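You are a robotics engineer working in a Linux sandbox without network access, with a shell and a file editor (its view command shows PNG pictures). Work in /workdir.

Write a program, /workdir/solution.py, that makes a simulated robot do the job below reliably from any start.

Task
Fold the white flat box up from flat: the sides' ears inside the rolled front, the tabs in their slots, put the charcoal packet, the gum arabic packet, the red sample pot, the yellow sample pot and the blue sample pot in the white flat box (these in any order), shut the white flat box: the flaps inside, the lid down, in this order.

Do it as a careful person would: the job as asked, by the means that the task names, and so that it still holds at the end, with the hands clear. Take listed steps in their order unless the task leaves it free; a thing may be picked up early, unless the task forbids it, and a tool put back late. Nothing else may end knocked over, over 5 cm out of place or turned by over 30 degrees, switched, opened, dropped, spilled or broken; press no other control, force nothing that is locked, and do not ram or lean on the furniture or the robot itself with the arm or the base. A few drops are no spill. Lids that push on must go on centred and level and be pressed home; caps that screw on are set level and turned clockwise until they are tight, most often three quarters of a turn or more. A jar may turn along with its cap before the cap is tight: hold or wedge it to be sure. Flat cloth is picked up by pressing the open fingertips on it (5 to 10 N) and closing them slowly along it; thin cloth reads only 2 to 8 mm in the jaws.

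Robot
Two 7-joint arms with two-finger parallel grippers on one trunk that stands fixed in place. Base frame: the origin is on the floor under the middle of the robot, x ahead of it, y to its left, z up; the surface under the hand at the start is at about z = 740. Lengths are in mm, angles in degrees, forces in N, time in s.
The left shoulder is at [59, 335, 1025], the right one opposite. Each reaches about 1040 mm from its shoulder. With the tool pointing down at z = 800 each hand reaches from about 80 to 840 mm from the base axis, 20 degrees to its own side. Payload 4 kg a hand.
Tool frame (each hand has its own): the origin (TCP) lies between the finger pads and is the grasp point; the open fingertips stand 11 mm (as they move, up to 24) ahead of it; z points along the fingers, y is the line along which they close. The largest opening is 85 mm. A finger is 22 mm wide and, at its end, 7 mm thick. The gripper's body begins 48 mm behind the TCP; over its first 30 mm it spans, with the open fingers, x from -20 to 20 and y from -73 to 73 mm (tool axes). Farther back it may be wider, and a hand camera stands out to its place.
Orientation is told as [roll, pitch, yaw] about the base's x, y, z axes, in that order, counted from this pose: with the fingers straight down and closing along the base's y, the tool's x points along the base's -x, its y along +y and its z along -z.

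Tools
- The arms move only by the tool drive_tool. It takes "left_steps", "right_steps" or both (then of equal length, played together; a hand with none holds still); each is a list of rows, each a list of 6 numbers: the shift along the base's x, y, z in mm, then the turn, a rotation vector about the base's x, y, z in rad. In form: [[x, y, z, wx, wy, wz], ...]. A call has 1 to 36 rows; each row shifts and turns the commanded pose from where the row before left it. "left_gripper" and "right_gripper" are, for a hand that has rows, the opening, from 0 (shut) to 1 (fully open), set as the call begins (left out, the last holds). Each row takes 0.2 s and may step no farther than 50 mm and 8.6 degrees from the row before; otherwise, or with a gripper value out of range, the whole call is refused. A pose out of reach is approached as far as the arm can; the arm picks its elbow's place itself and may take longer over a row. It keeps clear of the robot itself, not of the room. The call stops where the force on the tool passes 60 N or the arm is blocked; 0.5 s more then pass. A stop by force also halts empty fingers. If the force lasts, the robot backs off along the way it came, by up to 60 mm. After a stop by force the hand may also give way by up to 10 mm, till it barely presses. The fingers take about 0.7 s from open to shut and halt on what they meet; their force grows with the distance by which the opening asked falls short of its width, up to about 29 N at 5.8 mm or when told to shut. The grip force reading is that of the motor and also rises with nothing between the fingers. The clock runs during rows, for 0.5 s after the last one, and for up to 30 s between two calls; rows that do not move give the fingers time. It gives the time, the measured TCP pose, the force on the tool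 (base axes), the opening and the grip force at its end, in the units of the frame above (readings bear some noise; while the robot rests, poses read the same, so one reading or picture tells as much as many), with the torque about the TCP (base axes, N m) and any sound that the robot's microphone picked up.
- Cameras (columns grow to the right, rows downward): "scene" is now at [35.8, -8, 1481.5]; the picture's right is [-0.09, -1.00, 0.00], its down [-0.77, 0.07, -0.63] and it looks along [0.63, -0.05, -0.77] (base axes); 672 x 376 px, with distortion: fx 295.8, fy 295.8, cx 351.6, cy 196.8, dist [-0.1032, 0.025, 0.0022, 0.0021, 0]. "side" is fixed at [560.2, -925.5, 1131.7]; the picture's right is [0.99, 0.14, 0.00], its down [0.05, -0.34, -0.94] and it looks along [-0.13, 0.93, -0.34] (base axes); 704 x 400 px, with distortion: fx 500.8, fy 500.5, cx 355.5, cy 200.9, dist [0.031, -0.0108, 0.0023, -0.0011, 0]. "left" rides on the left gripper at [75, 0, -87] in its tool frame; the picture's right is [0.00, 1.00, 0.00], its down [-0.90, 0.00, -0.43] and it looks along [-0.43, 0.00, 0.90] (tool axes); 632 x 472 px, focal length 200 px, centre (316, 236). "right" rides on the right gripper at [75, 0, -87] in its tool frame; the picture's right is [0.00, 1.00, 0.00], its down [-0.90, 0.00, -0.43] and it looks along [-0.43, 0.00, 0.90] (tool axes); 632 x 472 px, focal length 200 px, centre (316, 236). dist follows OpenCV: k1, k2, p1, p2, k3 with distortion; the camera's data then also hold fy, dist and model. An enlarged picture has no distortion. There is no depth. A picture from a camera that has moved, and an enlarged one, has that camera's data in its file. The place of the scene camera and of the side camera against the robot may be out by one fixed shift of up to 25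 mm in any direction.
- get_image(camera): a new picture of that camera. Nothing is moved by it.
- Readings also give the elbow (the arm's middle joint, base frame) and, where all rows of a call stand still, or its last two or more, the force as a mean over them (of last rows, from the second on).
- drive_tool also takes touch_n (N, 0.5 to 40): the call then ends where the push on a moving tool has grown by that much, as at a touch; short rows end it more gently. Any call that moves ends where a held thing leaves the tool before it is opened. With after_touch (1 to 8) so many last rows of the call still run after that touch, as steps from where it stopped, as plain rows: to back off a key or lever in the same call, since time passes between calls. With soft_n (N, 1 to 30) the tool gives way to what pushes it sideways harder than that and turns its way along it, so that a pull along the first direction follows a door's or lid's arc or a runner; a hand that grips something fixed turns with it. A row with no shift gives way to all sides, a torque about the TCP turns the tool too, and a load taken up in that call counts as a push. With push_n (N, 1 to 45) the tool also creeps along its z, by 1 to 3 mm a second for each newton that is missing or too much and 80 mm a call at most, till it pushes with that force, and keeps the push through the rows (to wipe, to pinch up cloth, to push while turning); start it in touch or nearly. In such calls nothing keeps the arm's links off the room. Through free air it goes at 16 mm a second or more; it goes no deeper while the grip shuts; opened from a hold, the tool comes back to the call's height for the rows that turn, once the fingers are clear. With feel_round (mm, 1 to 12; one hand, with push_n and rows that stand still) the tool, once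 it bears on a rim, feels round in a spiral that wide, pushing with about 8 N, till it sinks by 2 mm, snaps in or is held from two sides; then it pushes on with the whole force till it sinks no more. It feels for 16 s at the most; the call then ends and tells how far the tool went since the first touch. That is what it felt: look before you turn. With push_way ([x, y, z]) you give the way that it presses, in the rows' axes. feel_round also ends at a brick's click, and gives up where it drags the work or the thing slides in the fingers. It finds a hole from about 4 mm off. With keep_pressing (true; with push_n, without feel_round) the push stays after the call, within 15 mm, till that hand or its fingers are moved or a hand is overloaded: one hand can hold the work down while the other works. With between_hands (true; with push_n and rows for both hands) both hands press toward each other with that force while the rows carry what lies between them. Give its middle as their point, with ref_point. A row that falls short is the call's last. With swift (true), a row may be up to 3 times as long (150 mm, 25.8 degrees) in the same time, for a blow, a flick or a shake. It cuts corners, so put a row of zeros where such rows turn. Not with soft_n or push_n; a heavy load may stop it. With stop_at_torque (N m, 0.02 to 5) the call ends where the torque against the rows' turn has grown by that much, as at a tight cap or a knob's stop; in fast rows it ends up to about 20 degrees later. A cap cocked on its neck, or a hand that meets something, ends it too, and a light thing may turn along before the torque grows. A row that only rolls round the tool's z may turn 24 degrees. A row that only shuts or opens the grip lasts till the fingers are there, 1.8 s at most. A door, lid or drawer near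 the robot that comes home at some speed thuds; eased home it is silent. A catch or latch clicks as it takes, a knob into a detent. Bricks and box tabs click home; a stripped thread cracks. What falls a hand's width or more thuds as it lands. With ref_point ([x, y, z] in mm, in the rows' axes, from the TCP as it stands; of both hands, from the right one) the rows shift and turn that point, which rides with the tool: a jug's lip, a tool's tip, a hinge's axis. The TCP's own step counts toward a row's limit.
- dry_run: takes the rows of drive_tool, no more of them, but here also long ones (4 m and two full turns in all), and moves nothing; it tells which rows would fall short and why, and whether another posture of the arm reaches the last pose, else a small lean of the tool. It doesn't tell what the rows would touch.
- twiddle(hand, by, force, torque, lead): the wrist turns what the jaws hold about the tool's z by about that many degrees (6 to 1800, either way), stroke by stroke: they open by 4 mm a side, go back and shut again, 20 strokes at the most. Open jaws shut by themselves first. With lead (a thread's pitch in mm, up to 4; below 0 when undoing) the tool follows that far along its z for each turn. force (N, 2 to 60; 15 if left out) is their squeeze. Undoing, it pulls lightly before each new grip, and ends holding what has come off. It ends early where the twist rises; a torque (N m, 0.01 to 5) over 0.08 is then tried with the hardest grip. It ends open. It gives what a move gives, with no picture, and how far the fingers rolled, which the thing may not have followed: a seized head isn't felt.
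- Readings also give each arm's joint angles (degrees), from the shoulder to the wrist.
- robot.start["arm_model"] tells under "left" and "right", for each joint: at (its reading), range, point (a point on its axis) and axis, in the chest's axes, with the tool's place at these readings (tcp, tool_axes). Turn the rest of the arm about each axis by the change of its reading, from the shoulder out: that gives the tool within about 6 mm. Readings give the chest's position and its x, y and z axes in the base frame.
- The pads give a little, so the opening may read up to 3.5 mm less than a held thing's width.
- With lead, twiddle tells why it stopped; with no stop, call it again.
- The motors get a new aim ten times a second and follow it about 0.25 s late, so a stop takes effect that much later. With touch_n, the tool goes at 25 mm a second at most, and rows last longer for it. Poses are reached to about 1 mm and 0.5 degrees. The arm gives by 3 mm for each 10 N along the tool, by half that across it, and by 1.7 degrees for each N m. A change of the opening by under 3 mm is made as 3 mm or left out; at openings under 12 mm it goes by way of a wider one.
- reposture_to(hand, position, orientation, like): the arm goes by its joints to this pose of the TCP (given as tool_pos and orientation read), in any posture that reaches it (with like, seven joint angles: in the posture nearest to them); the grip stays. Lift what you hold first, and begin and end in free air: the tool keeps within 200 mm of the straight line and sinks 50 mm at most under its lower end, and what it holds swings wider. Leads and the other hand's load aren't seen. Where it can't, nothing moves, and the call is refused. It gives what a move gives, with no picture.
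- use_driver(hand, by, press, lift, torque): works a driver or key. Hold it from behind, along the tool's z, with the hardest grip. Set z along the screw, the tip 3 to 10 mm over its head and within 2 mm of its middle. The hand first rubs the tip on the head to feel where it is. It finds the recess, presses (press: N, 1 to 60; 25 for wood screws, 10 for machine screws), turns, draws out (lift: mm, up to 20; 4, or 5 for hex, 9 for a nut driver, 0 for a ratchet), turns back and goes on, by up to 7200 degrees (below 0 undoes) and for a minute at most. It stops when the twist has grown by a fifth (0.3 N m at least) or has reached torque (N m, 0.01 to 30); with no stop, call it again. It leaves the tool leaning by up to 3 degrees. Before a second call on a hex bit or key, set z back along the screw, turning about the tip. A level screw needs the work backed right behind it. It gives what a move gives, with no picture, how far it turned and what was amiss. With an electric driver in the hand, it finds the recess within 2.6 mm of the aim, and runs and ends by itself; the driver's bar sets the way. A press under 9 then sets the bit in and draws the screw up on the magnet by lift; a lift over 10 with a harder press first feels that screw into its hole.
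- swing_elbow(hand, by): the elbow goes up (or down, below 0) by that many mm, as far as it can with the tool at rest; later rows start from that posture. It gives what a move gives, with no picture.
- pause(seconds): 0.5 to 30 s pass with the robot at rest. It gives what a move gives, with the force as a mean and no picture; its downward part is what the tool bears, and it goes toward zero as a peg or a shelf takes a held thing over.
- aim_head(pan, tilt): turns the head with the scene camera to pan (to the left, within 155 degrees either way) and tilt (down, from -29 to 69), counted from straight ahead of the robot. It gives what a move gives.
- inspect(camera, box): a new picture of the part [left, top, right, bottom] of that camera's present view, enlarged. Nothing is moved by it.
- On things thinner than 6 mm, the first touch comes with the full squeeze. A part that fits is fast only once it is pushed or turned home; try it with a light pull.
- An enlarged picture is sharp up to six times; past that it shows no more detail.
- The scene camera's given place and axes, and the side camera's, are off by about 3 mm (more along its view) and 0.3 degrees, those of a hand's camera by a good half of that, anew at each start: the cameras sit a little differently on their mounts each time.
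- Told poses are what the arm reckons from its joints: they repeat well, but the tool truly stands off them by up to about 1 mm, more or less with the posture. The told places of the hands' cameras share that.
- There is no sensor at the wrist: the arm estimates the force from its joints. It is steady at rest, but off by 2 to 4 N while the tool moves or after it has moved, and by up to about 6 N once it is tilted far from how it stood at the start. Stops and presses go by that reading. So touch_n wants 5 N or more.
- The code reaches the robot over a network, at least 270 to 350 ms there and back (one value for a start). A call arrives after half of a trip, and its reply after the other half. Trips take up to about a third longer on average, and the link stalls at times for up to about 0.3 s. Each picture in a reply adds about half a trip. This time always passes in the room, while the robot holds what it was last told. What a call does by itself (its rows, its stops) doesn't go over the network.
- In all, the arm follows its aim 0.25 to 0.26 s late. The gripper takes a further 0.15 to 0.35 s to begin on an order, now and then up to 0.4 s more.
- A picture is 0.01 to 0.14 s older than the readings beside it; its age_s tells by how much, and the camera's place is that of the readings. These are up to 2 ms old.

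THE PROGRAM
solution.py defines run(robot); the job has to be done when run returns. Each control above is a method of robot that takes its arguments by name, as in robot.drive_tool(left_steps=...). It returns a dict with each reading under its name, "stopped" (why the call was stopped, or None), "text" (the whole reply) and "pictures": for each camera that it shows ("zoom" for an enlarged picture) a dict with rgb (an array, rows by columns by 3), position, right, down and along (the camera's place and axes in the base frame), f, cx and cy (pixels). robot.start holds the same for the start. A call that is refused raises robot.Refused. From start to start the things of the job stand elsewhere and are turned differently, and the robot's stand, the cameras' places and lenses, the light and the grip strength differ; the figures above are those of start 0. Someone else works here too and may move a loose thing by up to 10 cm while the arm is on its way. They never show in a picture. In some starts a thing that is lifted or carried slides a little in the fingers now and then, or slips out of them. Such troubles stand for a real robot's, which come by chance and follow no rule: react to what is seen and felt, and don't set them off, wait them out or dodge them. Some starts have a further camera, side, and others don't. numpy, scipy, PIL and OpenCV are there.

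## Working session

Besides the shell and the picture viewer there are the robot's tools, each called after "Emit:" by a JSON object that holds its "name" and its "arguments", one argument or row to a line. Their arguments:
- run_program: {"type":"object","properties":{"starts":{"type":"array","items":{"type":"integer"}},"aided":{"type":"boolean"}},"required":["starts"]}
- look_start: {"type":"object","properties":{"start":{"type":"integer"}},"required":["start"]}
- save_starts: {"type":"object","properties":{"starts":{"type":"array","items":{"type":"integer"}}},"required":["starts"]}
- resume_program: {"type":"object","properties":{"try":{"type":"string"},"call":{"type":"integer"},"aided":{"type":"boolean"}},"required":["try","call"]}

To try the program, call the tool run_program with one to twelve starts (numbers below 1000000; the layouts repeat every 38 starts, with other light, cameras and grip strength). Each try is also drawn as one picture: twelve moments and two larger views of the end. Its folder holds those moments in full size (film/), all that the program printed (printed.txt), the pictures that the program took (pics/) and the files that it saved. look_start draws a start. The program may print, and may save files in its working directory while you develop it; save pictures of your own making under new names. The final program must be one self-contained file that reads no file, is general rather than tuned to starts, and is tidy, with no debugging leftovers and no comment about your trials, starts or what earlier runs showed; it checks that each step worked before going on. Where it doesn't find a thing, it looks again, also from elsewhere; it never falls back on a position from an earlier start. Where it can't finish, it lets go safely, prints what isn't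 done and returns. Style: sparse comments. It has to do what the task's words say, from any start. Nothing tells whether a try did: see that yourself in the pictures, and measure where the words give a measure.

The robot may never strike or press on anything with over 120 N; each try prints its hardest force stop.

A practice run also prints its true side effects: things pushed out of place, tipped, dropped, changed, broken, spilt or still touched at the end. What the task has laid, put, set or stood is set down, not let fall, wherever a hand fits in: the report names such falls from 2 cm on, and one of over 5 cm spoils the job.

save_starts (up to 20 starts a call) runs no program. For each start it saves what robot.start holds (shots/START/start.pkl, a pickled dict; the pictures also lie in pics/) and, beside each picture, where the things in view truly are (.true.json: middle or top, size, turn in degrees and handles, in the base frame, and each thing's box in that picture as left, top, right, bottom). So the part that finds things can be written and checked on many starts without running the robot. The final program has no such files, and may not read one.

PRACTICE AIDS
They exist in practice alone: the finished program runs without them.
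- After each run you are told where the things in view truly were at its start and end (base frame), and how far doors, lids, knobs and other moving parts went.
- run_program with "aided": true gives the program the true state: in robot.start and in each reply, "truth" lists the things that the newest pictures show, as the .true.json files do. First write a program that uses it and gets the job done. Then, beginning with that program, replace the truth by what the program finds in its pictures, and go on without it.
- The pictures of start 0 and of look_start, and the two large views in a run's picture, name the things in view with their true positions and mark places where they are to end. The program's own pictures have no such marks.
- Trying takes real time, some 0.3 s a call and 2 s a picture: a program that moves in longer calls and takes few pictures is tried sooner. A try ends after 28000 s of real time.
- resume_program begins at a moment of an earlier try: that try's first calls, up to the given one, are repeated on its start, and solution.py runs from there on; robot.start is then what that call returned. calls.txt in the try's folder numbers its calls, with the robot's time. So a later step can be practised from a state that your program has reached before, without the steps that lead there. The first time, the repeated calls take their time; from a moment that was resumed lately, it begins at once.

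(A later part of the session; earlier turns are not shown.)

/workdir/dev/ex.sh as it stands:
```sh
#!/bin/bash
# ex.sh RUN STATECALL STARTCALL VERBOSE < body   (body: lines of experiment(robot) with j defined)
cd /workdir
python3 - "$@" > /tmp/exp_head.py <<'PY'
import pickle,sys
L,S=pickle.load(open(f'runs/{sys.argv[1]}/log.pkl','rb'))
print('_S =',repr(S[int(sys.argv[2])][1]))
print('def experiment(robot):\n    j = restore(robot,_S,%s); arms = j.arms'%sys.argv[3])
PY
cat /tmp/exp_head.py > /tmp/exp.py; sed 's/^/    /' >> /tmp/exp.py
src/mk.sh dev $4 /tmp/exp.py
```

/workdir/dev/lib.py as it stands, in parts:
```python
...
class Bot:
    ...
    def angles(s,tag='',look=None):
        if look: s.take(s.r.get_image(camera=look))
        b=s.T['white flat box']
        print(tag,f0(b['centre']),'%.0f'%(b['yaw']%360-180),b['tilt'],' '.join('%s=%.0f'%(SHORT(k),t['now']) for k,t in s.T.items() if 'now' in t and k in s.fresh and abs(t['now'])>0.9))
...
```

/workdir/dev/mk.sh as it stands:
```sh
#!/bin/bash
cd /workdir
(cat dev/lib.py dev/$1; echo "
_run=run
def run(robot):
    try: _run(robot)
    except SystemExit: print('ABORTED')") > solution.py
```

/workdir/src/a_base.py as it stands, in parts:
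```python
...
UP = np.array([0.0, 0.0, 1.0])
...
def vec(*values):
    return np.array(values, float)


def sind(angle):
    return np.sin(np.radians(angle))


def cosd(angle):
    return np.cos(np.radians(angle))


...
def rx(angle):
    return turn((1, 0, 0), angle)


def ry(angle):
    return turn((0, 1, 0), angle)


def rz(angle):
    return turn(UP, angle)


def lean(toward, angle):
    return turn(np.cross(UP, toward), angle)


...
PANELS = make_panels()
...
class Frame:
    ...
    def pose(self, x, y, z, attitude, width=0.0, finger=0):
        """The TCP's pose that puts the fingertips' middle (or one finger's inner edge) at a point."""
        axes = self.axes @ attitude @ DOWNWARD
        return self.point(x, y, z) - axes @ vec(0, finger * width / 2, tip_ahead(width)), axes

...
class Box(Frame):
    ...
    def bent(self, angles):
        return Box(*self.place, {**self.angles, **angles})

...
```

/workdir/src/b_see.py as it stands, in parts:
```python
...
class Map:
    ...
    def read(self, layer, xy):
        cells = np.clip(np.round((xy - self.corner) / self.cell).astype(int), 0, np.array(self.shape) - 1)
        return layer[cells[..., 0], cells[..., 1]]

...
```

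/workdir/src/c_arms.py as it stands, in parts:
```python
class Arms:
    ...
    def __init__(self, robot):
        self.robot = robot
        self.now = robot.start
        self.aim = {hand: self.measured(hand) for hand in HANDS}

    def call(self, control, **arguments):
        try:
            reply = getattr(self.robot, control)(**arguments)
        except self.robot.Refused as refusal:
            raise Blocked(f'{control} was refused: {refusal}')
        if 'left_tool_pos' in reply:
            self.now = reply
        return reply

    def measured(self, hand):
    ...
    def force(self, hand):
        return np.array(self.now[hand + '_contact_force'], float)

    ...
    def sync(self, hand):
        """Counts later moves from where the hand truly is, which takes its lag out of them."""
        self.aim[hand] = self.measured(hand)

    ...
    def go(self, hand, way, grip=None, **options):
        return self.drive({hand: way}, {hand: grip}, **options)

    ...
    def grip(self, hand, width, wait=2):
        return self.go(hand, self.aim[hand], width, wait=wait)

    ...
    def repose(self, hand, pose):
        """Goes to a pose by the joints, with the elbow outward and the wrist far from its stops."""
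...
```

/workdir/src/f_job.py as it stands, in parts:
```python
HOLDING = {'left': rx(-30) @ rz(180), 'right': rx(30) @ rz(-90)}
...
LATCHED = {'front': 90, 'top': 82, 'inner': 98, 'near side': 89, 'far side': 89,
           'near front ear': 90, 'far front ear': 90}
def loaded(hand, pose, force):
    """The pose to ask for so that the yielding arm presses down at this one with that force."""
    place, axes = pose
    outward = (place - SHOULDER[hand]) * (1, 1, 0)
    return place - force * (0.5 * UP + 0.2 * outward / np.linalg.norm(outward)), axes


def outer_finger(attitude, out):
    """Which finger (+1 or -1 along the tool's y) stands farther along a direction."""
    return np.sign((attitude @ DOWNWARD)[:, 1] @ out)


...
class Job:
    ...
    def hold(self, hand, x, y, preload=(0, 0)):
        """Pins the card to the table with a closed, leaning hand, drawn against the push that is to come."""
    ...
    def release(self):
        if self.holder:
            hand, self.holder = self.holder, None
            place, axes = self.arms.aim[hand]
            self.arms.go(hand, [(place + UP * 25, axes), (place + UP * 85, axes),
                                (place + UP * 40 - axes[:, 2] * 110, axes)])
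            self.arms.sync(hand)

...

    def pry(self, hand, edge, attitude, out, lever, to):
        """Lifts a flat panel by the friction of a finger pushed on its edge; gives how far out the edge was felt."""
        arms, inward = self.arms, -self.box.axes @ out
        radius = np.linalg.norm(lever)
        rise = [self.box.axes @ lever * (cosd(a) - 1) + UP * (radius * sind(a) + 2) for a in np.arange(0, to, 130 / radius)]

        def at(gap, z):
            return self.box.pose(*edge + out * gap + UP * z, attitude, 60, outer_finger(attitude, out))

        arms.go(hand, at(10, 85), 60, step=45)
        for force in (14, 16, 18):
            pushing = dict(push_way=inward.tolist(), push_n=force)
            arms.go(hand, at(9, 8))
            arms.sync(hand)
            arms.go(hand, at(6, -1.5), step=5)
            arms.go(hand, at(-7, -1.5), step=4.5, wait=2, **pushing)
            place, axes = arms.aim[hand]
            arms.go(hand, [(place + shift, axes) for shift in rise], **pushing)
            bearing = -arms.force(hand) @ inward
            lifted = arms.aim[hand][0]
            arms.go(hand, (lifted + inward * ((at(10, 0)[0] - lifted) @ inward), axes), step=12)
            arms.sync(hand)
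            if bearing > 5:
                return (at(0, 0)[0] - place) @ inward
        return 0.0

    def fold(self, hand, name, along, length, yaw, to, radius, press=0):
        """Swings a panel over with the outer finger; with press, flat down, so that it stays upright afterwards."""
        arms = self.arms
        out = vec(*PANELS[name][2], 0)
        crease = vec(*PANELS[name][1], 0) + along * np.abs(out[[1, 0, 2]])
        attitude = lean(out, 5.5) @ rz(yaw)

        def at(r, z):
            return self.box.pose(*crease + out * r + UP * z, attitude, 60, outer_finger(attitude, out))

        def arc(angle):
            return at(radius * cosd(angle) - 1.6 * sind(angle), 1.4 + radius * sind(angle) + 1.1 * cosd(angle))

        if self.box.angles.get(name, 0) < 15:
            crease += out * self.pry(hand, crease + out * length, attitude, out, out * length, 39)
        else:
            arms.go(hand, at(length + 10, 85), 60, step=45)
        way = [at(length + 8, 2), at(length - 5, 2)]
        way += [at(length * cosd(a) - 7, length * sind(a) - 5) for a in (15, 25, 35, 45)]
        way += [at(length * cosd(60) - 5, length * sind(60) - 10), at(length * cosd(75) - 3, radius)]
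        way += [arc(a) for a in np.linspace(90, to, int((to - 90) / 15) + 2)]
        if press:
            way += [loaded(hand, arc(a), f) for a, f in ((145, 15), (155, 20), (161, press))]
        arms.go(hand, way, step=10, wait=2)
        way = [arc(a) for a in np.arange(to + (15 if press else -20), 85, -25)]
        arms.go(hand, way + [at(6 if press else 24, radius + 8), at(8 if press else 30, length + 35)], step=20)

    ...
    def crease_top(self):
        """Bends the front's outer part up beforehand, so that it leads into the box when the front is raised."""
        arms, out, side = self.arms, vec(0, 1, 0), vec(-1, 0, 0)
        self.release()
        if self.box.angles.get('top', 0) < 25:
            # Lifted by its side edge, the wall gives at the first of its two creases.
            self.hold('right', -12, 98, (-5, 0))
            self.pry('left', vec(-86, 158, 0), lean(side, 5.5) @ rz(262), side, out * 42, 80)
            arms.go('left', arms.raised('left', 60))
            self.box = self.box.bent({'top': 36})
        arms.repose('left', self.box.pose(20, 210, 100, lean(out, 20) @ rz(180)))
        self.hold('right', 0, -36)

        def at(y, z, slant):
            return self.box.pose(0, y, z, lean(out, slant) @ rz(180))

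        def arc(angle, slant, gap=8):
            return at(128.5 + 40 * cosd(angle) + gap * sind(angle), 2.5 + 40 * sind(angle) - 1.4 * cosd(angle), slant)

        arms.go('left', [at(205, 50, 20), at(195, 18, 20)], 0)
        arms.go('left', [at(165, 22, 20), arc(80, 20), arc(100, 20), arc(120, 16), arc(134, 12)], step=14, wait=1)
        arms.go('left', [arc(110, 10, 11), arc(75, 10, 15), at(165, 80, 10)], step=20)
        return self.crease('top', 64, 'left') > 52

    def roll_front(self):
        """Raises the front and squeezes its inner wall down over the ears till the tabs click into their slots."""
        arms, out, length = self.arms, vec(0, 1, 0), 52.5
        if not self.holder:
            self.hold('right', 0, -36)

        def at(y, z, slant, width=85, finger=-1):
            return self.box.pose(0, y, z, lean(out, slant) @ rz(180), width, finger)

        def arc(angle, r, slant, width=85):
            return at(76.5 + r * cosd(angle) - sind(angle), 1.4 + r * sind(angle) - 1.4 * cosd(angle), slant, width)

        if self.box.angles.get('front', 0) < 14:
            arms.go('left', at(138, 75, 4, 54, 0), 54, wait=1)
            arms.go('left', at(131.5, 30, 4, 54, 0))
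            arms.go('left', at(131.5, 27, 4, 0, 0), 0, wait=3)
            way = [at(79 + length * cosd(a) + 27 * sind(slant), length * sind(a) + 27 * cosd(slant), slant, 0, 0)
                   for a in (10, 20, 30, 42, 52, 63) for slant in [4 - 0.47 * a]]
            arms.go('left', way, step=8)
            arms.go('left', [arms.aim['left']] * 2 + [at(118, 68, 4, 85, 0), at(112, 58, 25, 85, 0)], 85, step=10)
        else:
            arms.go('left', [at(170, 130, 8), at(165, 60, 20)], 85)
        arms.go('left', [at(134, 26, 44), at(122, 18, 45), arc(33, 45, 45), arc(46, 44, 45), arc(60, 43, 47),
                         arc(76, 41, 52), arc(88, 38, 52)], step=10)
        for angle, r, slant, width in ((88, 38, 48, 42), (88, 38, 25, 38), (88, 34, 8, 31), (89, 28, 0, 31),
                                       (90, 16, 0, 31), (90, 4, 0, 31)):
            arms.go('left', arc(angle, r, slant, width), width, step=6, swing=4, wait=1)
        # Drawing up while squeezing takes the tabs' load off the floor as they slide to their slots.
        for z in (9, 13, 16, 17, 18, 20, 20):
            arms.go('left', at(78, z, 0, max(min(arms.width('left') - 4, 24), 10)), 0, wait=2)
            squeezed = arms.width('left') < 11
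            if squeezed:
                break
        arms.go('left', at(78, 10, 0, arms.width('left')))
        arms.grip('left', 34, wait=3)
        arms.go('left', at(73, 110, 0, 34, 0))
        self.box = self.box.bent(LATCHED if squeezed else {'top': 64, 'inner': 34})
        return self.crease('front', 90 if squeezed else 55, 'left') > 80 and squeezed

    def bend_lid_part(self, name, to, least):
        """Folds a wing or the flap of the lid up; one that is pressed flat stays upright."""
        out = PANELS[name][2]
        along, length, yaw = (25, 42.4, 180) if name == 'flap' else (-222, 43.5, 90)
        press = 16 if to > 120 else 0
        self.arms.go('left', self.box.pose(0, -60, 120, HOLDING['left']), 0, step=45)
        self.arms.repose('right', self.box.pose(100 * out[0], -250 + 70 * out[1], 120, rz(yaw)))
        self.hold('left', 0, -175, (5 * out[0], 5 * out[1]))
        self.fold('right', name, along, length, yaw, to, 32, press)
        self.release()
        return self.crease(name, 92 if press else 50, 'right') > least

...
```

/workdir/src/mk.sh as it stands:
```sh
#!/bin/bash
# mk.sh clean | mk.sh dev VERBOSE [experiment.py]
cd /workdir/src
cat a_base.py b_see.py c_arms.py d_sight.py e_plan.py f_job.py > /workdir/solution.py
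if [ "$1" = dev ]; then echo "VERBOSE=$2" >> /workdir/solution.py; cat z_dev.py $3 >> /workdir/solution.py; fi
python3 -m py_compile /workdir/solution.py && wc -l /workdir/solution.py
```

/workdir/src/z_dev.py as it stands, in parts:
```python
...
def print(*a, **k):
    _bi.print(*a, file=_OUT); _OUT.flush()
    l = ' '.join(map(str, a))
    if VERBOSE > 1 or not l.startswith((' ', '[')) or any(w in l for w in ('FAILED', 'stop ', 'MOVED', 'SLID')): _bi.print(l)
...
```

Emit:
{"name": "resume_program", "arguments": {
  "try": "runs/048_start3",
  "call": 70,
  "aided": true
}}

```text
start 3: the program ran to its end; ended at 155 s after 6 calls; force stops 0; side effects: none; picture: runs/052_start3/film.png
truly, at the start (base frame, mm): white flat box middle [593.0, 87.0, 741.0], turned -154.0 degrees; charcoal packet middle [620.0, -310.0, 757.0], turned -89.0 degrees; white flat box inside top [593.0, 85.0, 743.0], turned -154.0 degrees; gum arabic packet middle [515.0, -312.0, 758.0], turned -89.0 degrees; sample pot middle [667.0, 434.0, 763.0], turned -76.0 degrees; sample pot middle [589.0, 414.0, 763.0], turned -76.0 degrees; sample pot middle [511.0, 395.0, 763.0], turned -76.0 degrees; white flat box right back ear middle [534.0, -54.0, 741.0], turned to 0.0 degrees (shut 90.0, open 0.0); white flat box right lid wing middle [587.0, -141.0, 741.0], turned to 0.0 degrees (shut 90.0, open 0.0); white flat box back wall middle [637.0, -5.0, 741.0], turned to -0.0 degrees (shut 90.0, open 0.0); white flat box right side middle [489.0, 37.0, 741.0], turned to 0.0 degrees (shut 90.0, open 0.0); white flat box lid middle [679.0, -93.0, 741.0], turned to 0.0 degrees (shut 90.0, open 0.0); white flat box lid flap middle [719.0, -176.0, 741.0], turned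 to 0.0 degrees (shut 90.0, open 0.0); goods board middle [565.0, -311.0, 744.0], turned -89.0 degrees; white flat box inner wall middle [523.0, 231.0, 741.0], turned to -0.0 degrees (shut 90.0, open 0.0); white flat box right front ear middle [445.0, 130.0, 741.0], turned to -0.0 degrees (shut 90.0, open 0.0)
truly, at the end (base frame, mm): white flat box middle [587.0, 85.0, 741.0], turned -154.0 degrees; charcoal packet middle [620.0, -310.0, 757.0], turned -89.0 degrees; white flat box inside top [587.0, 83.0, 743.0], turned -154.0 degrees; gum arabic packet middle [515.0, -312.0, 758.0], turned -89.0 degrees; sample pot middle [667.0, 434.0, 763.0], turned -76.0 degrees; sample pot middle [589.0, 414.0, 763.0], turned -76.0 degrees; sample pot middle [511.0, 395.0, 763.0], turned -76.0 degrees; white flat box front wall middle [541.0, 176.0, 741.0], turned to -0.0 degrees (shut 90.0, open 0.0); white flat box wall top middle [528.0, 202.0, 742.0], turned to 0.0 degrees (shut 90.0, open 0.0); white flat box right front ear middle [495.0, 125.0, 771.0], turned to 83.0 degrees (shut 90.0, open 0.0); white flat box left front ear middle [610.0, 181.0, 771.0], turned to 85.6 degrees (shut 90.0, open 0.0); white flat box inner wall middle [516.0, 228.0, 742.0], turned to -0.0 degrees (shut 90.0, open 0.0); white flat box right side middle [504.0, 44.0, 767.0], turned to 82.0 degrees (shut 90.0, open 0.0); white flat box left side middle [669.0, 126.0, 767.0], turned to 82.4 degrees (shut 90.0, open 0.0); white flat box back wall middle [632.0, -7.0, 742.0], turned to 0.1 degrees (shut 90.0, open 0.0); white flat box right back ear middle [533.0, -50.0, 765.0], turned to -33.3 degrees (shut 90.0, open 0.0)
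truly, parts that move: white flat box right back ear turns from 90 (shut) to 0 (open) degrees: 0 at the start, -56.9 to 0.1 on the way, -33.3 at the end; white flat box right lid wing turns from 90 (shut) to 0 (open) degrees: 0 at the start, 0 to 0 on the way, 0 at the end; white flat box back wall turns from 90 (shut) to 0 (open) degrees: -0 at the start, -0 to 0.5 on the way, 0.1 at the end; white flat box right side turns from 90 (shut) to 0 (open) degrees: 0 at the start, 0 to 155.4 on the way, 82 at the end; white flat box lid turns from 90 (shut) to 0 (open) degrees: 0 at the start, -0.5 to 0 on the way, -0.3 at the end; white flat box lid flap turns from 90 (shut) to 0 (open) degrees: 0 at the start, 0 to 0 on the way, 0 at the end; white flat box inner wall turns from 90 (shut) to 0 (open) degrees: -0 at the start, -0 to -0 on the way, -0 at the end; white flat box right front ear turns from 90 (shut) to 0 (open) degrees: -0 at the start, -56.9 to 158.6 on the way, 83 at the end
     #71 r e(-3 -5 -25) F(-1 2 -1) w0.0 Ns=82 Nfe=85 Nbe=-33 Ffe=86
     #72 r e(1 0 -1) F(2 1 -0) w0.0 Ns=82 Nfe=85 Nbe=-33 Fs=82 Ffe=86
   look 74 (589.4 86.6 25.9) err (-0.6 0.6 -0.1) share 0.87 0.1s
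     #75 r e(5 6 22) F(-1 0 27) w0.0 Ns=82 Nfe=85 Nbe=-33 Fs=82 Ffe=86
   stop 76 stopped in row 8 (right hand): the arm was blocked (hand on the other arm); the commanded pose is now the meas
     #76 r e(4 8 18) F(3 2 2) w0.0 Ns=82 Nfe=83 Nbe=-33 Fs=82 Ffe=86
Traceback (most recent call last):
  File "solution.py", line 1408, in run
    (experiment if 'experiment' in globals() else _run)(robot)
    ~~~~~~~~~~~~~~~~~~~~~~~~~~~~~~~~~~~~~~~~~~~~~~~~~~~^^^^^^^
  File "solution.py", line 1415, in experiment
    print(j.crease_top())
          ~~~~~~~~~~~~^^
  File "solution.py", line 1029, in crease_top
    self.hold('right', -12, 98, (-5, 0))
    ~~~~~~~~~^^^^^^^^^^^^^^^^^^^^^^^^^^^
  File "solution.py", line 873, in hold
    arms.go(hand, loaded(hand, self.box.pose(x, y, z + 3, attitude), 36), step=6)
    ~~~~~~~^^^^^^^^^^^^^^^^^^^^^^^^^^^^^^^^^^^^^^^^^^^^^^^^^^^^^^^^^^^^^^^^^^^^^^
  File "solution.py", line 483, in go
    return self.drive({hand: way}, {hand: grip}, **options)
           ~~~~~~~~~~^^^^^^^^^^^^^^^^^^^^^^^^^^^^^^^^^^^^^^
  File "solution.py", line 476, in drive
    raise Blocked(stop)
<run_path>.Blocked: stopped in row 8 (right hand): the arm was blocked (hand on the other arm); the commanded pose is now the measured one
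```

```bash
cd /workdir; python3 - <<'EOF'
p='src/f_job.py'; s=open(p).read()
s=s.replace('''            # Lifted by its side edge, the wall gives at the first of its two creases.
            self.hold('right', -12, 98, (-5, 0))
''','''            arms.repose('left', self.box.pose(-70, 200, 120, rz(262)))
            self.hold('right', -12, 98, (-5, 0))
            # Lifted by its side edge, the wall gives at the first of its two creases.
''')
open(p,'w').write(s)
EOF
dev/ex.sh 048_start3 70 70 2 <<'EOF'
print(j.crease_top())
print(j.roll_front())
EOF
```

```text
1417 /workdir/solution.py
```

Emit:
{"name": "resume_program", "arguments": {
  "try": "runs/048_start3",
  "call": 70,
  "aided": true
}}

```text
start 3: the program ran to its end; ended at 247 s after 58 calls; force stops 0; side effects: set box is still touched; picture: runs/053_start3/film.png
truly, at the start (base frame, mm): white flat box middle [593.0, 87.0, 741.0], turned -154.0 degrees; charcoal packet middle [620.0, -310.0, 757.0], turned -89.0 degrees; white flat box inside top [593.0, 85.0, 743.0], turned -154.0 degrees; gum arabic packet middle [515.0, -312.0, 758.0], turned -89.0 degrees; sample pot middle [667.0, 434.0, 763.0], turned -76.0 degrees; sample pot middle [589.0, 414.0, 763.0], turned -76.0 degrees; sample pot middle [511.0, 395.0, 763.0], turned -76.0 degrees; white flat box right back ear middle [534.0, -54.0, 741.0], turned to 0.0 degrees (shut 90.0, open 0.0); white flat box right lid wing middle [587.0, -141.0, 741.0], turned to 0.0 degrees (shut 90.0, open 0.0); white flat box back wall middle [637.0, -5.0, 741.0], turned to -0.0 degrees (shut 90.0, open 0.0); white flat box right side middle [489.0, 37.0, 741.0], turned to 0.0 degrees (shut 90.0, open 0.0); white flat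 box lid middle [679.0, -93.0, 741.0], turned to 0.0 degrees (shut 90.0, open 0.0); white flat box lid flap middle [719.0, -176.0, 741.0], turned to 0.0 degrees (shut 90.0, open 0.0); goods board middle [565.0, -311.0, 744.0], turned -89.0 degrees; white flat box inner wall middle [523.0, 231.0, 741.0], turned to -0.0 degrees (shut 90.0, open 0.0); white flat box right front ear middle [445.0, 130.0, 741.0], turned to -0.0 degrees (shut 90.0, open 0.0)
truly, at the end (base frame, mm): white flat box middle [582.0, 79.0, 741.0], turned -156.0 degrees; charcoal packet middle [620.0, -310.0, 757.0], turned -89.0 degrees; white flat box inside top [583.0, 78.0, 743.0], turned -156.0 degrees; gum arabic packet middle [515.0, -312.0, 758.0], turned -89.0 degrees; sample pot middle [667.0, 434.0, 763.0], turned -76.0 degrees; sample pot middle [589.0, 414.0, 763.0], turned -76.0 degrees; sample pot middle [511.0, 395.0, 763.0], turned -76.0 degrees; white flat box back wall middle [624.0, -14.0, 741.0], turned to 0.2 degrees (shut 90.0, open 0.0); white flat box right side middle [498.0, 42.0, 767.0], turned to 81.6 degrees (shut 90.0, open 0.0); white flat box left side middle [667.0, 117.0, 767.0], turned to 82.3 degrees (shut 90.0, open 0.0); white flat box right back ear middle [523.0, -53.0, 764.0], turned to -33.2 degrees (shut 90.0, open 0.0); white flat box left back ear middle [721.0, 35.0, 764.0], turned to -34.9 degrees (shut 90.0, open 0.0); white flat box left front ear middle [610.0, 174.0, 771.0], turned to 85.5 degrees (shut 90.0, open 0.0); white flat box right front ear middle [492.0, 125.0, 771.0], turned to 79.8 degrees (shut 90.0, open 0.0); white flat box front wall middle [541.0, 173.0, 742.0], turned to -0.0 degrees (shut 90.0, open 0.0); white flat box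 lid middle [663.0, -103.0, 742.0], turned to -0.2 degrees (shut 90.0, open 0.0)
truly, parts that move: white flat box right back ear turns from 90 (shut) to 0 (open) degrees: 0 at the start, -33.3 to 0 on the way, -33.2 at the end; white flat box right lid wing turns from 90 (shut) to 0 (open) degrees: 0 at the start, 0 to 0 on the way, 0 at the end; white flat box back wall turns from 90 (shut) to 0 (open) degrees: -0 at the start, -0.7 to 0.5 on the way, 0.2 at the end; white flat box right side turns from 90 (shut) to 0 (open) degrees: 0 at the start, 0 to 84.8 on the way, 81.6 at the end; white flat box lid turns from 90 (shut) to 0 (open) degrees: 0 at the start, -0.5 to 0 on the way, -0.2 at the end; white flat box lid flap turns from 90 (shut) to 0 (open) degrees: 0 at the start, 0 to 0 on the way, 0 at the end; white flat box inner wall turns from 90 (shut) to 0 (open) degrees: -0 at the start, -1 to -0 on the way, -1 at the end; white flat box right front ear turns from 90 (shut) to 0 (open) degrees: -0 at the start, -0 to 85.3 on the way, 79.8 at the end
    #105 l e(-1 0 1) F(0 -2 -2) w85.3 top=8 inner=-1 Ns=82 Nfe=80 Nbe=-33 Fs=82 Ffe=86
     #106 l e(-1 -0 0) F(-1 -3 -1) w85.3 top=8 Ns=82 Nfe=80 Nbe=-33 Fs=82 Ffe=86 Fbe=-35
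     #107 l e(-0 -0 0) F(-0 -5 -2) w42.4 top=8 inner=-1 Ns=82 Nfe=80 Nbe=-33 Fs=82 Ffe=86
     #108 l e(-0 -0 0) F(-1 -1 -2) w38.3 top=8 inner=-1 Ns=82 Nfe=80 Nbe=-33 Fs=82 Ffe=86
     #109 l e(0 -0 0) F(-1 -0 -1) w31.6 top=8 inner=-1 Ns=82 Nfe=80 Nbe=-33 Fs=82 Ffe=86
     #110 l e(-1 -1 0) F(-0 -1 -2) w31.6 top=8 inner=-1 Ns=82 Nfe=80 Nbe=-33 Fs=82 Ffe=86
     #111 l e(-1 -0 -0) F(2 -0 -0) w31.6 top=8 inner=-1 Ns=82 Nfe=80 Nbe=-33 Fs=82 Ffe=86
     #112 l e(-0 -0 -0) F(1 -1 0) w31.6 top=8 inner=-1 Ns=82 Nfe=80 Nbe=-33 Fs=82 Ffe=86
     #113 l e(-1 0 0) F(-1 -1 -2) w0.0 top=8 inner=-1 Ns=82 Nfe=80 Nbe=-33 Fs=82 Ffe=86
     #114 l e(-0 0 0) F(-0 -1 -1) w0.0 top=8 inner=-1 Ns=82 Nfe=80 Nbe=-33 Fs=82 Ffe=86
     #115 l e(-0 -0 -0) F(-0 -1 -1) w34.0 top=8 inner=-1 Ns=82 Nfe=80 Nbe=-33 Fs=82 Ffe=86
     #116 l e(-1 0 -0) F(-1 -2 -2) w34.0 top=8 Ns=82 Nfe=80 Nbe=-33 Fs=82 Ffe=86 Fbe=-35
   look 118 (581.9 79.1 23.9) err (-0.1 0.1 -0.1) share 0.31 0.3s
   look 118 (582.0 79.4 23.8) err (0.0 0.4 -0.2) share 0.27 0.2s
   look 121 (582.3 79.1 23.8) err (0.3 0.1 -0.2) share 0.33 0.4s
   look 121 (582.3 79.5 23.8) err (0.3 0.5 -0.2) share 0.33 0.4s
     #122 l e(-0 -0 0) F(0 -0 -1) w34.0 Ns=82 Nfe=80 Nbe=-33 Fs=82 Ffe=86 Fbe=-35
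   look 126 (582.6 79.1 23.8) err (0.6 0.1 -0.2) share 0.31 0.3s
   look 126 (582.8 79.3 23.8) err (0.8 0.3 -0.2) share 0.26 0.4s
     #127 l e(1 -0 -1) F(-2 -1 -0) w34.0 Ns=82 Nfe=80 Nbe=-33 Fs=82 Ffe=86 Fbe=-35
Traceback (most recent call last):
  File "solution.py", line 1409, in run
    (experiment if 'experiment' in globals() else _run)(robot)
    ~~~~~~~~~~~~~~~~~~~~~~~~~~~~~~~~~~~~~~~~~~~~~~~~~~~^^^^^^^
  File "solution.py", line 1417, in experiment
    print(j.roll_front())
          ~~~~~~~~~~~~^^
  File "solution.py", line 1085, in roll_front
    return self.crease('front', 90 if squeezed else 55, 'left') > 80 and squeezed
           ~~~~~~~~~~~^^^^^^^^^^^^^^^^^^^^^^^^^^^^^^^^^^^^^^^^^
  File "solution.py", line 1364, in _cr2
    r = _cr(self, name, *a, **k); t = _truth()
  File "solution.py", line 815, in crease
    self.look(*hands, crease=name, lowest=lowest)
    ~~~~~~~~~^^^^^^^^^^^^^^^^^^^^^^^^^^^^^^^^^^^^
  File "solution.py", line 805, in look
    raise Failed('the box is not where it can be seen')
<run_path>.Failed: the box is not where it can be seen
```

```bash
cd /workdir; head -30 runs/053_start3/dev.txt | sed 's/ Ns=.*//'; grep -A8 "^\[1[0-9] t" runs/048_start3/dev.txt | head -0; grep -B5 "pry off" runs/048_start3/dev.txt | head -6
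```

```text
     #71 r e(-3 -5 -25) F(-1 2 -1) w0.0
     #73 r e(0 -0 -0) F(0 1 -0) w0.0
   look 75 (589.9 86.9 25.8) err (-0.1 0.9 -0.2) share 0.78 0.1s
     #76 r e(0 1 1) F(-1 3 -1) w0.0
     #77 r e(5 5 15) F(1 6 18) w0.0
     #78 r e(0 -0 -0) F(-5 -0 34) w0.0
     #79 r e(4 2 -0) F(0 4 35) w0.0
   look 80 (588.2 85.8 26.1) err (0.2 -0.2 0.1) share 0.85 0.1s
     #81 l e(-1 -0 -0) F(0 -0 -1) w59.9
     #82 l e(-1 0 0) F(2 -1 -0) w59.7
     #83 l e(0 -1 2) F(0 -2 4) w59.9
     #84 l e(-1 -0 1) F(-12 -7 6) w61.6
     #85 l e(18 16 -7) F(-17 7 -6) w59.7 top=8 inner=-1
     #86 l e(12 4 7) F(6 10 1) w59.9 top=8 inner=-1
   pry off -6.3 tries 1
     #87 l e(-6 -2 -4) F(-2 9 -4) w59.7 top=8 inner=-1
     #89 r e(-9 -6 -32) F(-0 0 2) w0.0 top=8 inner=-1
     #90 r e(-0 -0 1) F(0 4 -0) w0.0 top=8 inner=-1
   look 91 (581.1 78.6 23.7) err (0.1 0.6 -0.3) share 0.77 0.1s
     #92 r e(-0 -0 0) F(-0 4 -1) w0.0 top=8 inner=-1
     #93 r e(4 3 15) F(-0 4 19) w0.0 top=8 inner=-1
     #94 r e(0 0 -0) F(-6 -1 35) w0.0 top=8 inner=-1
   look 95 (581.2 78.7 23.6) err (0.2 0.7 -0.4) share 0.72 0.1s
     #96 l e(-1 -0 -0) F(-0 -1 -1) w0.0 top=8 inner=-1
     #97 l e(-1 0 -1) F(0 -1 -1) w0.0 top=8 inner=-1
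     #98 l e(-1 1 -0) F(-1 -1 -2) w0.0 top=8 inner=-1
   look 100 (581.8 78.6 23.6) err (0.8 -0.4 -0.4) share 0.46 0.3s
   look 100 (581.8 79.2 23.6) err (0.8 0.2 -0.4) share 0.73 0.1s
   top 0 (true 8)
False
     #29 l e(-1 0 -1) F(-2 -1 -1) w59.7 
     #30 l e(-0 -1 2) F(-1 -2 2) w59.9 
     #31 l e(-4 -3 1) F(-14 -6 6) w62.1 
     #32 l e(3 3 -1) F(-11 -3 1) w61.6 Ns=39
     #33 l e(8 2 -0) F(-1 -1 0) w59.7 Ns=14
   pry off -2.0 tries 1
```

```bash
cd /workdir; python3 - <<'EOF'
p='src/f_job.py'; s=open(p).read()
old=s[s.index("    def pry(self"):s.index("        way = [at(length + 8, 2), at(length - 5, 2)]")]
new='''    def pry(self, hand, at, out, length, force):
        """Lifts a flat panel by pushing on its edge; gives how far the edge lies from where it was seen."""
        arms = self.arms
        inward = -self.box.axes @ out
        for more in (0, 2, 4):
            pushing = dict(push_way=inward.tolist(), push_n=force + more)
            arms.go(hand, at(length + 9, 8))
            arms.sync(hand)
            arms.go(hand, at(length + 6, -1.5), step=5)
            arms.go(hand, at(length - 7, -1.5), step=4.5, wait=2, **pushing)
            place, axes = arms.aim[hand]
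            arms.go(hand, [(place + inward * (length - np.sqrt(length ** 2 - z ** 2)) + UP * (z + 2), axes)
                           for z in np.arange(0, 0.66 * length, 2.2)], **pushing)
            bearing = -arms.force(hand) @ inward
            arms.go(hand, at(length + 10, arms.aim[hand][0][2] - at(length, 0)[0][2]), step=12)
            arms.sync(hand)
            if bearing > 4.5:
                return (at(length, 0)[0] - place) @ inward
        return 0.0

    def fold(self, hand, name, along, length, yaw, to, radius, press=0, width=60, force=14):
        """Swings a panel over with the outer finger; with press, flat down, so that it stays upright afterwards."""
        arms = self.arms
        out = vec(*PANELS[name][2], 0)
        crease = vec(*PANELS[name][1], 0) + along * np.abs(out[[1, 0, 2]])
        attitude = lean(out, 5.5) @ rz(yaw)

        def at(r, z):
            return self.box.pose(*crease + out * r + UP * z, attitude, width, outer_finger(attitude, out))

        def arc(angle):
            return at(radius * cosd(angle) - 1.6 * sind(angle), 1.4 + radius * sind(angle) + 1.1 * cosd(angle))

        arms.go(hand, at(length + 10, 85), width, step=45)
        if self.box.angles.get(name, 0) < 15:
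            crease += out * self.pry(hand, at, out, length, force)
'''
s=s.replace(old,new)
old=s[s.index("        arms, out, side = self.arms, vec(0, 1, 0), vec(-1, 0, 0)"):s.index("        self.hold('right', 0, -36)\n\n        def at(y, z, slant):")]
new='''        arms, out = self.arms, vec(0, 1, 0)
        self.release()
        arms.repose('left', self.box.pose(70, 220, 110, rz(180)))
        if self.box.angles.get('top', 0) < 25:
            self.hold('right', -12, 100, (0, 3))
            self.fold('left', 'top', 70, 55.4, 180, 90, 38, width=48, force=10)
            self.box = self.box.bent({'top': 35})
        arms.go('left', self.box.pose(20, 210, 90, lean(out, 20) @ rz(180)), 0)
'''
s=s.replace(old,new)
old=s[s.index("    def roll_front(self):"):s.index("    def bend_lid_part")]
new='''    def roll_front(self):
        """Raises the front and squeezes its inner wall down over the ears till the tabs click into their slots."""
        arms, out, length = self.arms, vec(0, 1, 0), 52.5
        again = self.box.angles.get('front', 0) >= 14
        if not self.holder:
            self.hold('right', 0, -36)

        def at(y, z, slant, width=85, finger=-1):
            return self.box.pose(0, y, z, lean(out, slant) @ rz(180), width, finger)

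        def arc(angle, r, slant, width=85):
            return at(76.5 + r * cosd(angle) - sind(angle), 1.4 + r * sind(angle) - 1.4 * cosd(angle), slant, width)

        if again:
            arms.go('left', [at(170, 130, 8), at(165, 60, 20)], 85)
        else:
            arms.go('left', at(138, 75, 4, 54, 0), 54, wait=1)
            arms.go('left', at(131.5, 30, 4, 54, 0))
            arms.go('left', at(131.5, 27, 4, 0, 0), 0, wait=3)
            if arms.width('left') < 1.5:
                arms.go('left', at(138, 90, 4, 0, 0))
                return False
            arms.go('left', [at(79 + length * cosd(a) + 27 * sind(slant), length * sind(a) + 27 * cosd(slant), slant, 0, 0)
                             for a in (10, 20, 30, 42, 52, 63) for slant in [4 - 0.47 * a]], step=8)
            arms.go('left', [arms.aim['left']] * 2 + [at(118, 68, 4, 85, 0), at(112, 58, 25, 85, 0)], 85, step=10)
        self.box = self.box.bent({'front': 30})
        arms.go('left', [at(134, 26, 44), at(122, 18, 45), arc(33, 45, 45), arc(46, 44, 45), arc(60, 43, 47),
                         arc(76, 41, 52), arc(88, 38, 52)], step=10)
        self.box = self.box.bent({'front': 50})
        for angle, r, slant, width in ((88, 38, 48, 42), (88, 38, 25, 38), (88, 34, 8, 31), (89, 28, 0, 31),
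                                       (90, 16, 0, 31), (90, 4, 0, 31)):
            arms.go('left', arc(angle, r, slant, width), width, step=6, swing=4, wait=1)
        clicks = arms.clicks
        # Drawing up while squeezing takes the tabs' load off the floor as they slide to their slots.
        for z in (9, 13, 16, 17, 18, 20, 20):
            arms.go('left', at(78, z, 0, np.clip(arms.width('left') - 4, 10, 24)), 0, wait=2)
            squeezed = arms.width('left') < 11
            if squeezed:
                break
        arms.go('left', at(78, 10, 0, arms.width('left')))
        if squeezed and again:
            self.press_roll()
        arms.grip('left', 34, wait=3)
        arms.go('left', at(73, 110, 0, 34, 0))
        latched = squeezed and (again or arms.clicks > clicks)
        self.box = self.box.bent(LATCHED if latched else {'top': 55, 'inner': 45})
        return self.crease('front', 90 if latched else 52, 'left') > 80 and latched

    def press_roll(self):
        """Presses the pinched roll down beside the left hand, which then eases its grip so that the tabs can sink."""
        arms, attitude = self.arms, ry(-25) @ rx(25) @ rz(-90)
        self.release()
        arms.go('right', [self.box.pose(-70, y, z, attitude) for y, z in ((0, 110), (78, 85), (78, 66))])
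        arms.sync('right')
        arms.go('right', loaded('right', self.box.pose(-70, 78, 61, attitude), 32), step=5, wait=1)
        arms.grip('left', 13, wait=4)
        arms.go('right', [self.box.pose(-70, 75, 95, attitude), self.box.pose(-60, -40, 130, HOLDING['right'])])
        arms.sync('right')

'''
s=s.replace(old,new)
open(p,'w').write(s)
p='src/c_arms.py'; s=open(p).read()
s=s.replace("""        self.now = robot.start
""","""        self.now = robot.start
        self.clicks = 0
""")
s=s.replace("""            self.now = reply
""","""            self.now = reply
        self.clicks += ''.join(re.findall(r'heard: .*', reply['text'])).count('click')
""")
open(p,'w').write(s)
EOF
dev/ex.sh 048_start3 100 120 2 <<'EOF'
j.box=j.box.bent({'front':47,'top':55,'inner':45})
print(j.roll_front()); print(arms.now.keys())
EOF
```

```text
1430 /workdir/solution.py
```

Emit:
{"name": "resume_program", "arguments": {
  "try": "runs/049_start3",
  "call": 120,
  "aided": true
}}

```text
start 3: the program ran to its end; ended at 281 s after 20 calls; force stops 0; side effects: none; picture: runs/054_start3/film.png
truly, at the start (base frame, mm): white flat box middle [593.0, 87.0, 741.0], turned -154.0 degrees; charcoal packet middle [620.0, -310.0, 757.0], turned -89.0 degrees; white flat box inside top [593.0, 85.0, 743.0], turned -154.0 degrees; gum arabic packet middle [515.0, -312.0, 758.0], turned -89.0 degrees; sample pot middle [667.0, 434.0, 763.0], turned -76.0 degrees; sample pot middle [589.0, 414.0, 763.0], turned -76.0 degrees; sample pot middle [511.0, 395.0, 763.0], turned -76.0 degrees; white flat box right back ear middle [534.0, -54.0, 741.0], turned to 0.0 degrees (shut 90.0, open 0.0); white flat box right lid wing middle [587.0, -141.0,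 741.0], turned to 0.0 degrees (shut 90.0, open 0.0); white flat box back wall middle [637.0, -5.0, 741.0], turned to -0.0 degrees (shut 90.0, open 0.0); white flat box right side middle [489.0, 37.0, 741.0], turned to 0.0 degrees (shut 90.0, open 0.0); white flat box lid middle [679.0, -93.0, 741.0], turned to 0.0 degrees (shut 90.0, open 0.0); white flat box lid flap middle [719.0, -176.0, 741.0], turned to 0.0 degrees (shut 90.0, open 0.0); goods board middle [565.0, -311.0, 744.0], turned -89.0 degrees; white flat box inner wall middle [523.0, 231.0, 741.0], turned to -0.0 degrees (shut 90.0, open 0.0); white flat box right front ear middle [445.0, 130.0, 741.0], turned to -0.0 degrees (shut 90.0, open 0.0)
truly, at the end (base frame, mm): white flat box middle [584.0, 82.0, 741.0], turned -154.0 degrees; charcoal packet middle [620.0, -310.0, 757.0], turned -89.0 degrees; white flat box inside top [585.0, 80.0, 743.0], turned -154.0 degrees; gum arabic packet middle [515.0, -312.0, 758.0], turned -89.0 degrees; sample pot middle [667.0, 434.0, 763.0], turned -76.0 degrees; sample pot middle [589.0, 414.0, 763.0], turned -76.0 degrees; sample pot middle [511.0, 395.0, 763.0], turned -76.0 degrees; white flat box inner wall middle [547.0, 158.0, 797.0], turned to 71.3 degrees (shut 90.0, open 0.0); white flat box wall top middle [537.0, 179.0, 785.0], turned to 36.5 degrees (shut 90.0, open 0.0); white flat box front wall middle [544.0, 165.0, 762.0], turned to 51.8 degrees (shut 90.0, open 0.0); white flat box left front ear middle [608.0, 177.0, 771.0], turned to 85.8 degrees (shut 90.0, open 0.0); white flat box right front ear middle [494.0, 122.0, 771.0], turned to 85.3 degrees (shut 90.0, open 0.0); white flat box right side middle [501.0, 41.0, 767.0], turned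 to 82.0 degrees (shut 90.0, open 0.0); white flat box right back ear middle [530.0, -53.0, 765.0], turned to -33.3 degrees (shut 90.0, open 0.0); white flat box back wall middle [629.0, -10.0, 742.0], turned to 0.1 degrees (shut 90.0, open 0.0); white flat box left side middle [667.0, 122.0, 767.0], turned to 82.7 degrees (shut 90.0, open 0.0)
truly, parts that move: white flat box right back ear turns from 90 (shut) to 0 (open) degrees: 0 at the start, -33.4 to 0 on the way, -33.3 at the end; white flat box right lid wing turns from 90 (shut) to 0 (open) degrees: 0 at the start, 0 to 0 on the way, 0 at the end; white flat box back wall turns from 90 (shut) to 0 (open) degrees: -0 at the start, -0.8 to 0.4 on the way, 0.1 at the end; white flat box right side turns from 90 (shut) to 0 (open) degrees: 0 at the start, 0 to 88.3 on the way, 82 at the end; white flat box lid turns from 90 (shut) to 0 (open) degrees: 0 at the start, 0 to 0 on the way, 0 at the end; white flat box lid flap turns from 90 (shut) to 0 (open) degrees: 0 at the start, 0 to 0 on the way, 0 at the end; white flat box inner wall turns from 90 (shut) to 0 (open) degrees: -0 at the start, -0 to 125.2 on the way, 71.3 at the end; white flat box right front ear turns from 90 (shut) to 0 (open) degrees: -0 at the start, -0 to 92.9 on the way, 85.3 at the end
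     #121 l e(-0 1 0) F(-1 0 -2) w84.8 front=52 top=29 inner=71 Ns=82 Nfe=85 Nbe=-33 Fs=83 Ffe=86
     #122 l e(-1 1 1) F(-3 -2 -1) w85.3 front=87 top=29 inner=71 Ns=82 Nfe=89 Nbe=-33 Fs=82 Ffe=89
     #123 l e(-1 1 1) F(-3 -2 -1) w42.4 front=88 top=28 inner=70 Ns=82 Nfe=89 Nbe=-33 Fs=82 Ffe=89
     #124 l e(-1 1 0) F(-1 0 -2) w38.9 front=87 top=29 inner=71 Ns=82 Nfe=89 Nbe=-33 Fs=82 Ffe=89
     #125 l e(-0 0 4) F(-2 0 5) w31.6 front=91 top=30 inner=88 Ns=83 Nfe=93 Nbe=-33 Fs=83 Ffe=93
     #126 l e(-0 1 9) F(-5 4 13) w32.4 front=91 top=30 inner=96 Ns=83 Nfe=92 Nbe=-33 Fs=83 Ffe=92
     #127 l e(1 2 9) F(-2 5 13) w32.4 front=91 top=35 inner=104 Ns=85 Nfe=92 Nbe=-33 Fs=85 Ffe=92
     #128 l e(1 3 8) F(-2 9 12) w32.1 front=90 top=41 inner=108 Ns=86 Nfe=91 Nbe=-33 Fs=86 Ffe=91
     #129 l e(-2 6 0) F(-2 8 2) w9.7 front=91 top=56 inner=123 Ns=87 Nfe=90 Nbe=-33 Fs=87 Ffe=90
     #130 l e(1 0 -1) F(5 -2 -4) w9.2 front=90 top=58 inner=121 Ns=88 Nfe=90 Nbe=-33 Fs=88 Ffe=90
     #131 r e(-7 -4 -28) F(-1 4 1) w0.0 front=90 top=59 inner=121 Ns=88 Nfe=90 Nbe=-33 Fs=88 Ffe=90
     #132 r e(-0 0 1) F(-0 3 0) w0.0 front=90 top=59 inner=120 Ns=88 Nfe=90 Nbe=-33 Fs=88 Ffe=90
     #133 r e(2 4 15) F(-1 3 21) w0.0 front=90 top=59 inner=120 Ns=88 Nfe=90 Nbe=-33 Fs=88 Ffe=90
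     #134 l e(-0 0 -1) F(1 -4 -1) w13.2 front=90 top=69 inner=107 Ns=88 Nfe=90 Nbe=-33 Fs=88 Ffe=90
     #135 r e(-3 -4 -15) F(-0 2 0) w0.0 front=90 top=64 inner=110 Ns=88 Nfe=90 Nbe=-33 Fs=88 Ffe=90
     #136 l e(0 1 -1) F(2 -2 -0) w34.8 front=88 top=50 inner=98 Ns=88 Nfe=89 Nbe=-33 Fs=88 Ffe=89
     #137 l e(-0 1 0) F(-0 -0 -1) w33.5 front=52 top=36 inner=71 Ns=82 Nfe=85 Nbe=-33 Fs=83 Ffe=86
   look 140 (584.6 81.8 26.1) err (0.6 -0.2 0.1) share 0.29 0.2s
   look 140 (584.5 81.8 26.2) err (0.5 -0.2 0.2) share 0.73 0.1s
   front 49 (true 52)
False
dict_keys(['stopped', 'text', 'clock', 'left_tool_pos', 'left_orientation', 'left_contact_force', 'left_moment', 'left_grip_width', 'left_finger_force', 'left_joint angles', 'left_elbow', 'right_tool_pos', 'right_orientation', 'right_contact_force', 'right_moment', 'right_grip_width', 'right_finger_force', 'right_joint angles', 'right_elbow', "left joints allow a turn about the tool's z of", 'chest position', 'chest axes', 'head pan, tilt', 'truth', 'pictures'])
```

```bash
cd /workdir; ls; wc -l src/*.py; cat src/mk.sh; cat dev/ex.sh; ls runs | tail -20
```

```text
__pycache__
dev
dev.txt
geo.py
m0.png
m1.png
pics
runs
shots
solution.py
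src
start0
t.png
  160 src/a_base.py
  244 src/b_see.py
  120 src/c_arms.py
  119 src/d_sight.py
   77 src/e_plan.py
  592 src/f_job.py
  112 src/z_dev.py
 1424 total
#!/bin/bash
# mk.sh clean | mk.sh dev VERBOSE [experiment.py]
cd /workdir/src
cat a_base.py b_see.py c_arms.py d_sight.py e_plan.py f_job.py > /workdir/solution.py
if [ "$1" = dev ]; then echo "VERBOSE=$2" >> /workdir/solution.py; cat z_dev.py $3 >> /workdir/solution.py; fi
python3 -m py_compile /workdir/solution.py && wc -l /workdir/solution.py
#!/bin/bash
# ex.sh RUN STATECALL STARTCALL VERBOSE < body   (body: lines of experiment(robot) with j defined)
cd /workdir
python3 - "$@" > /tmp/exp_head.py <<'PY'
import pickle,sys
L,S=pickle.load(open(f'runs/{sys.argv[1]}/log.pkl','rb'))
print('_S =',repr(S[int(sys.argv[2])][1]))
print('def experiment(robot):\n    j = restore(robot,_S,%s); arms = j.arms'%sys.argv[3])
PY
cat /tmp/exp_head.py > /tmp/exp.py; sed 's/^/    /' >> /tmp/exp.py
src/mk.sh dev $4 /tmp/exp.py
042_start36
043_start36
044_start25
044_start30
044_start36
045_start30
046_start30
047_start30
048_start19
048_start26
048_start29
048_start3
048_start30
048_start8
049_start3
050_start3
051_start3
052_start3
053_start3
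054_start3
```

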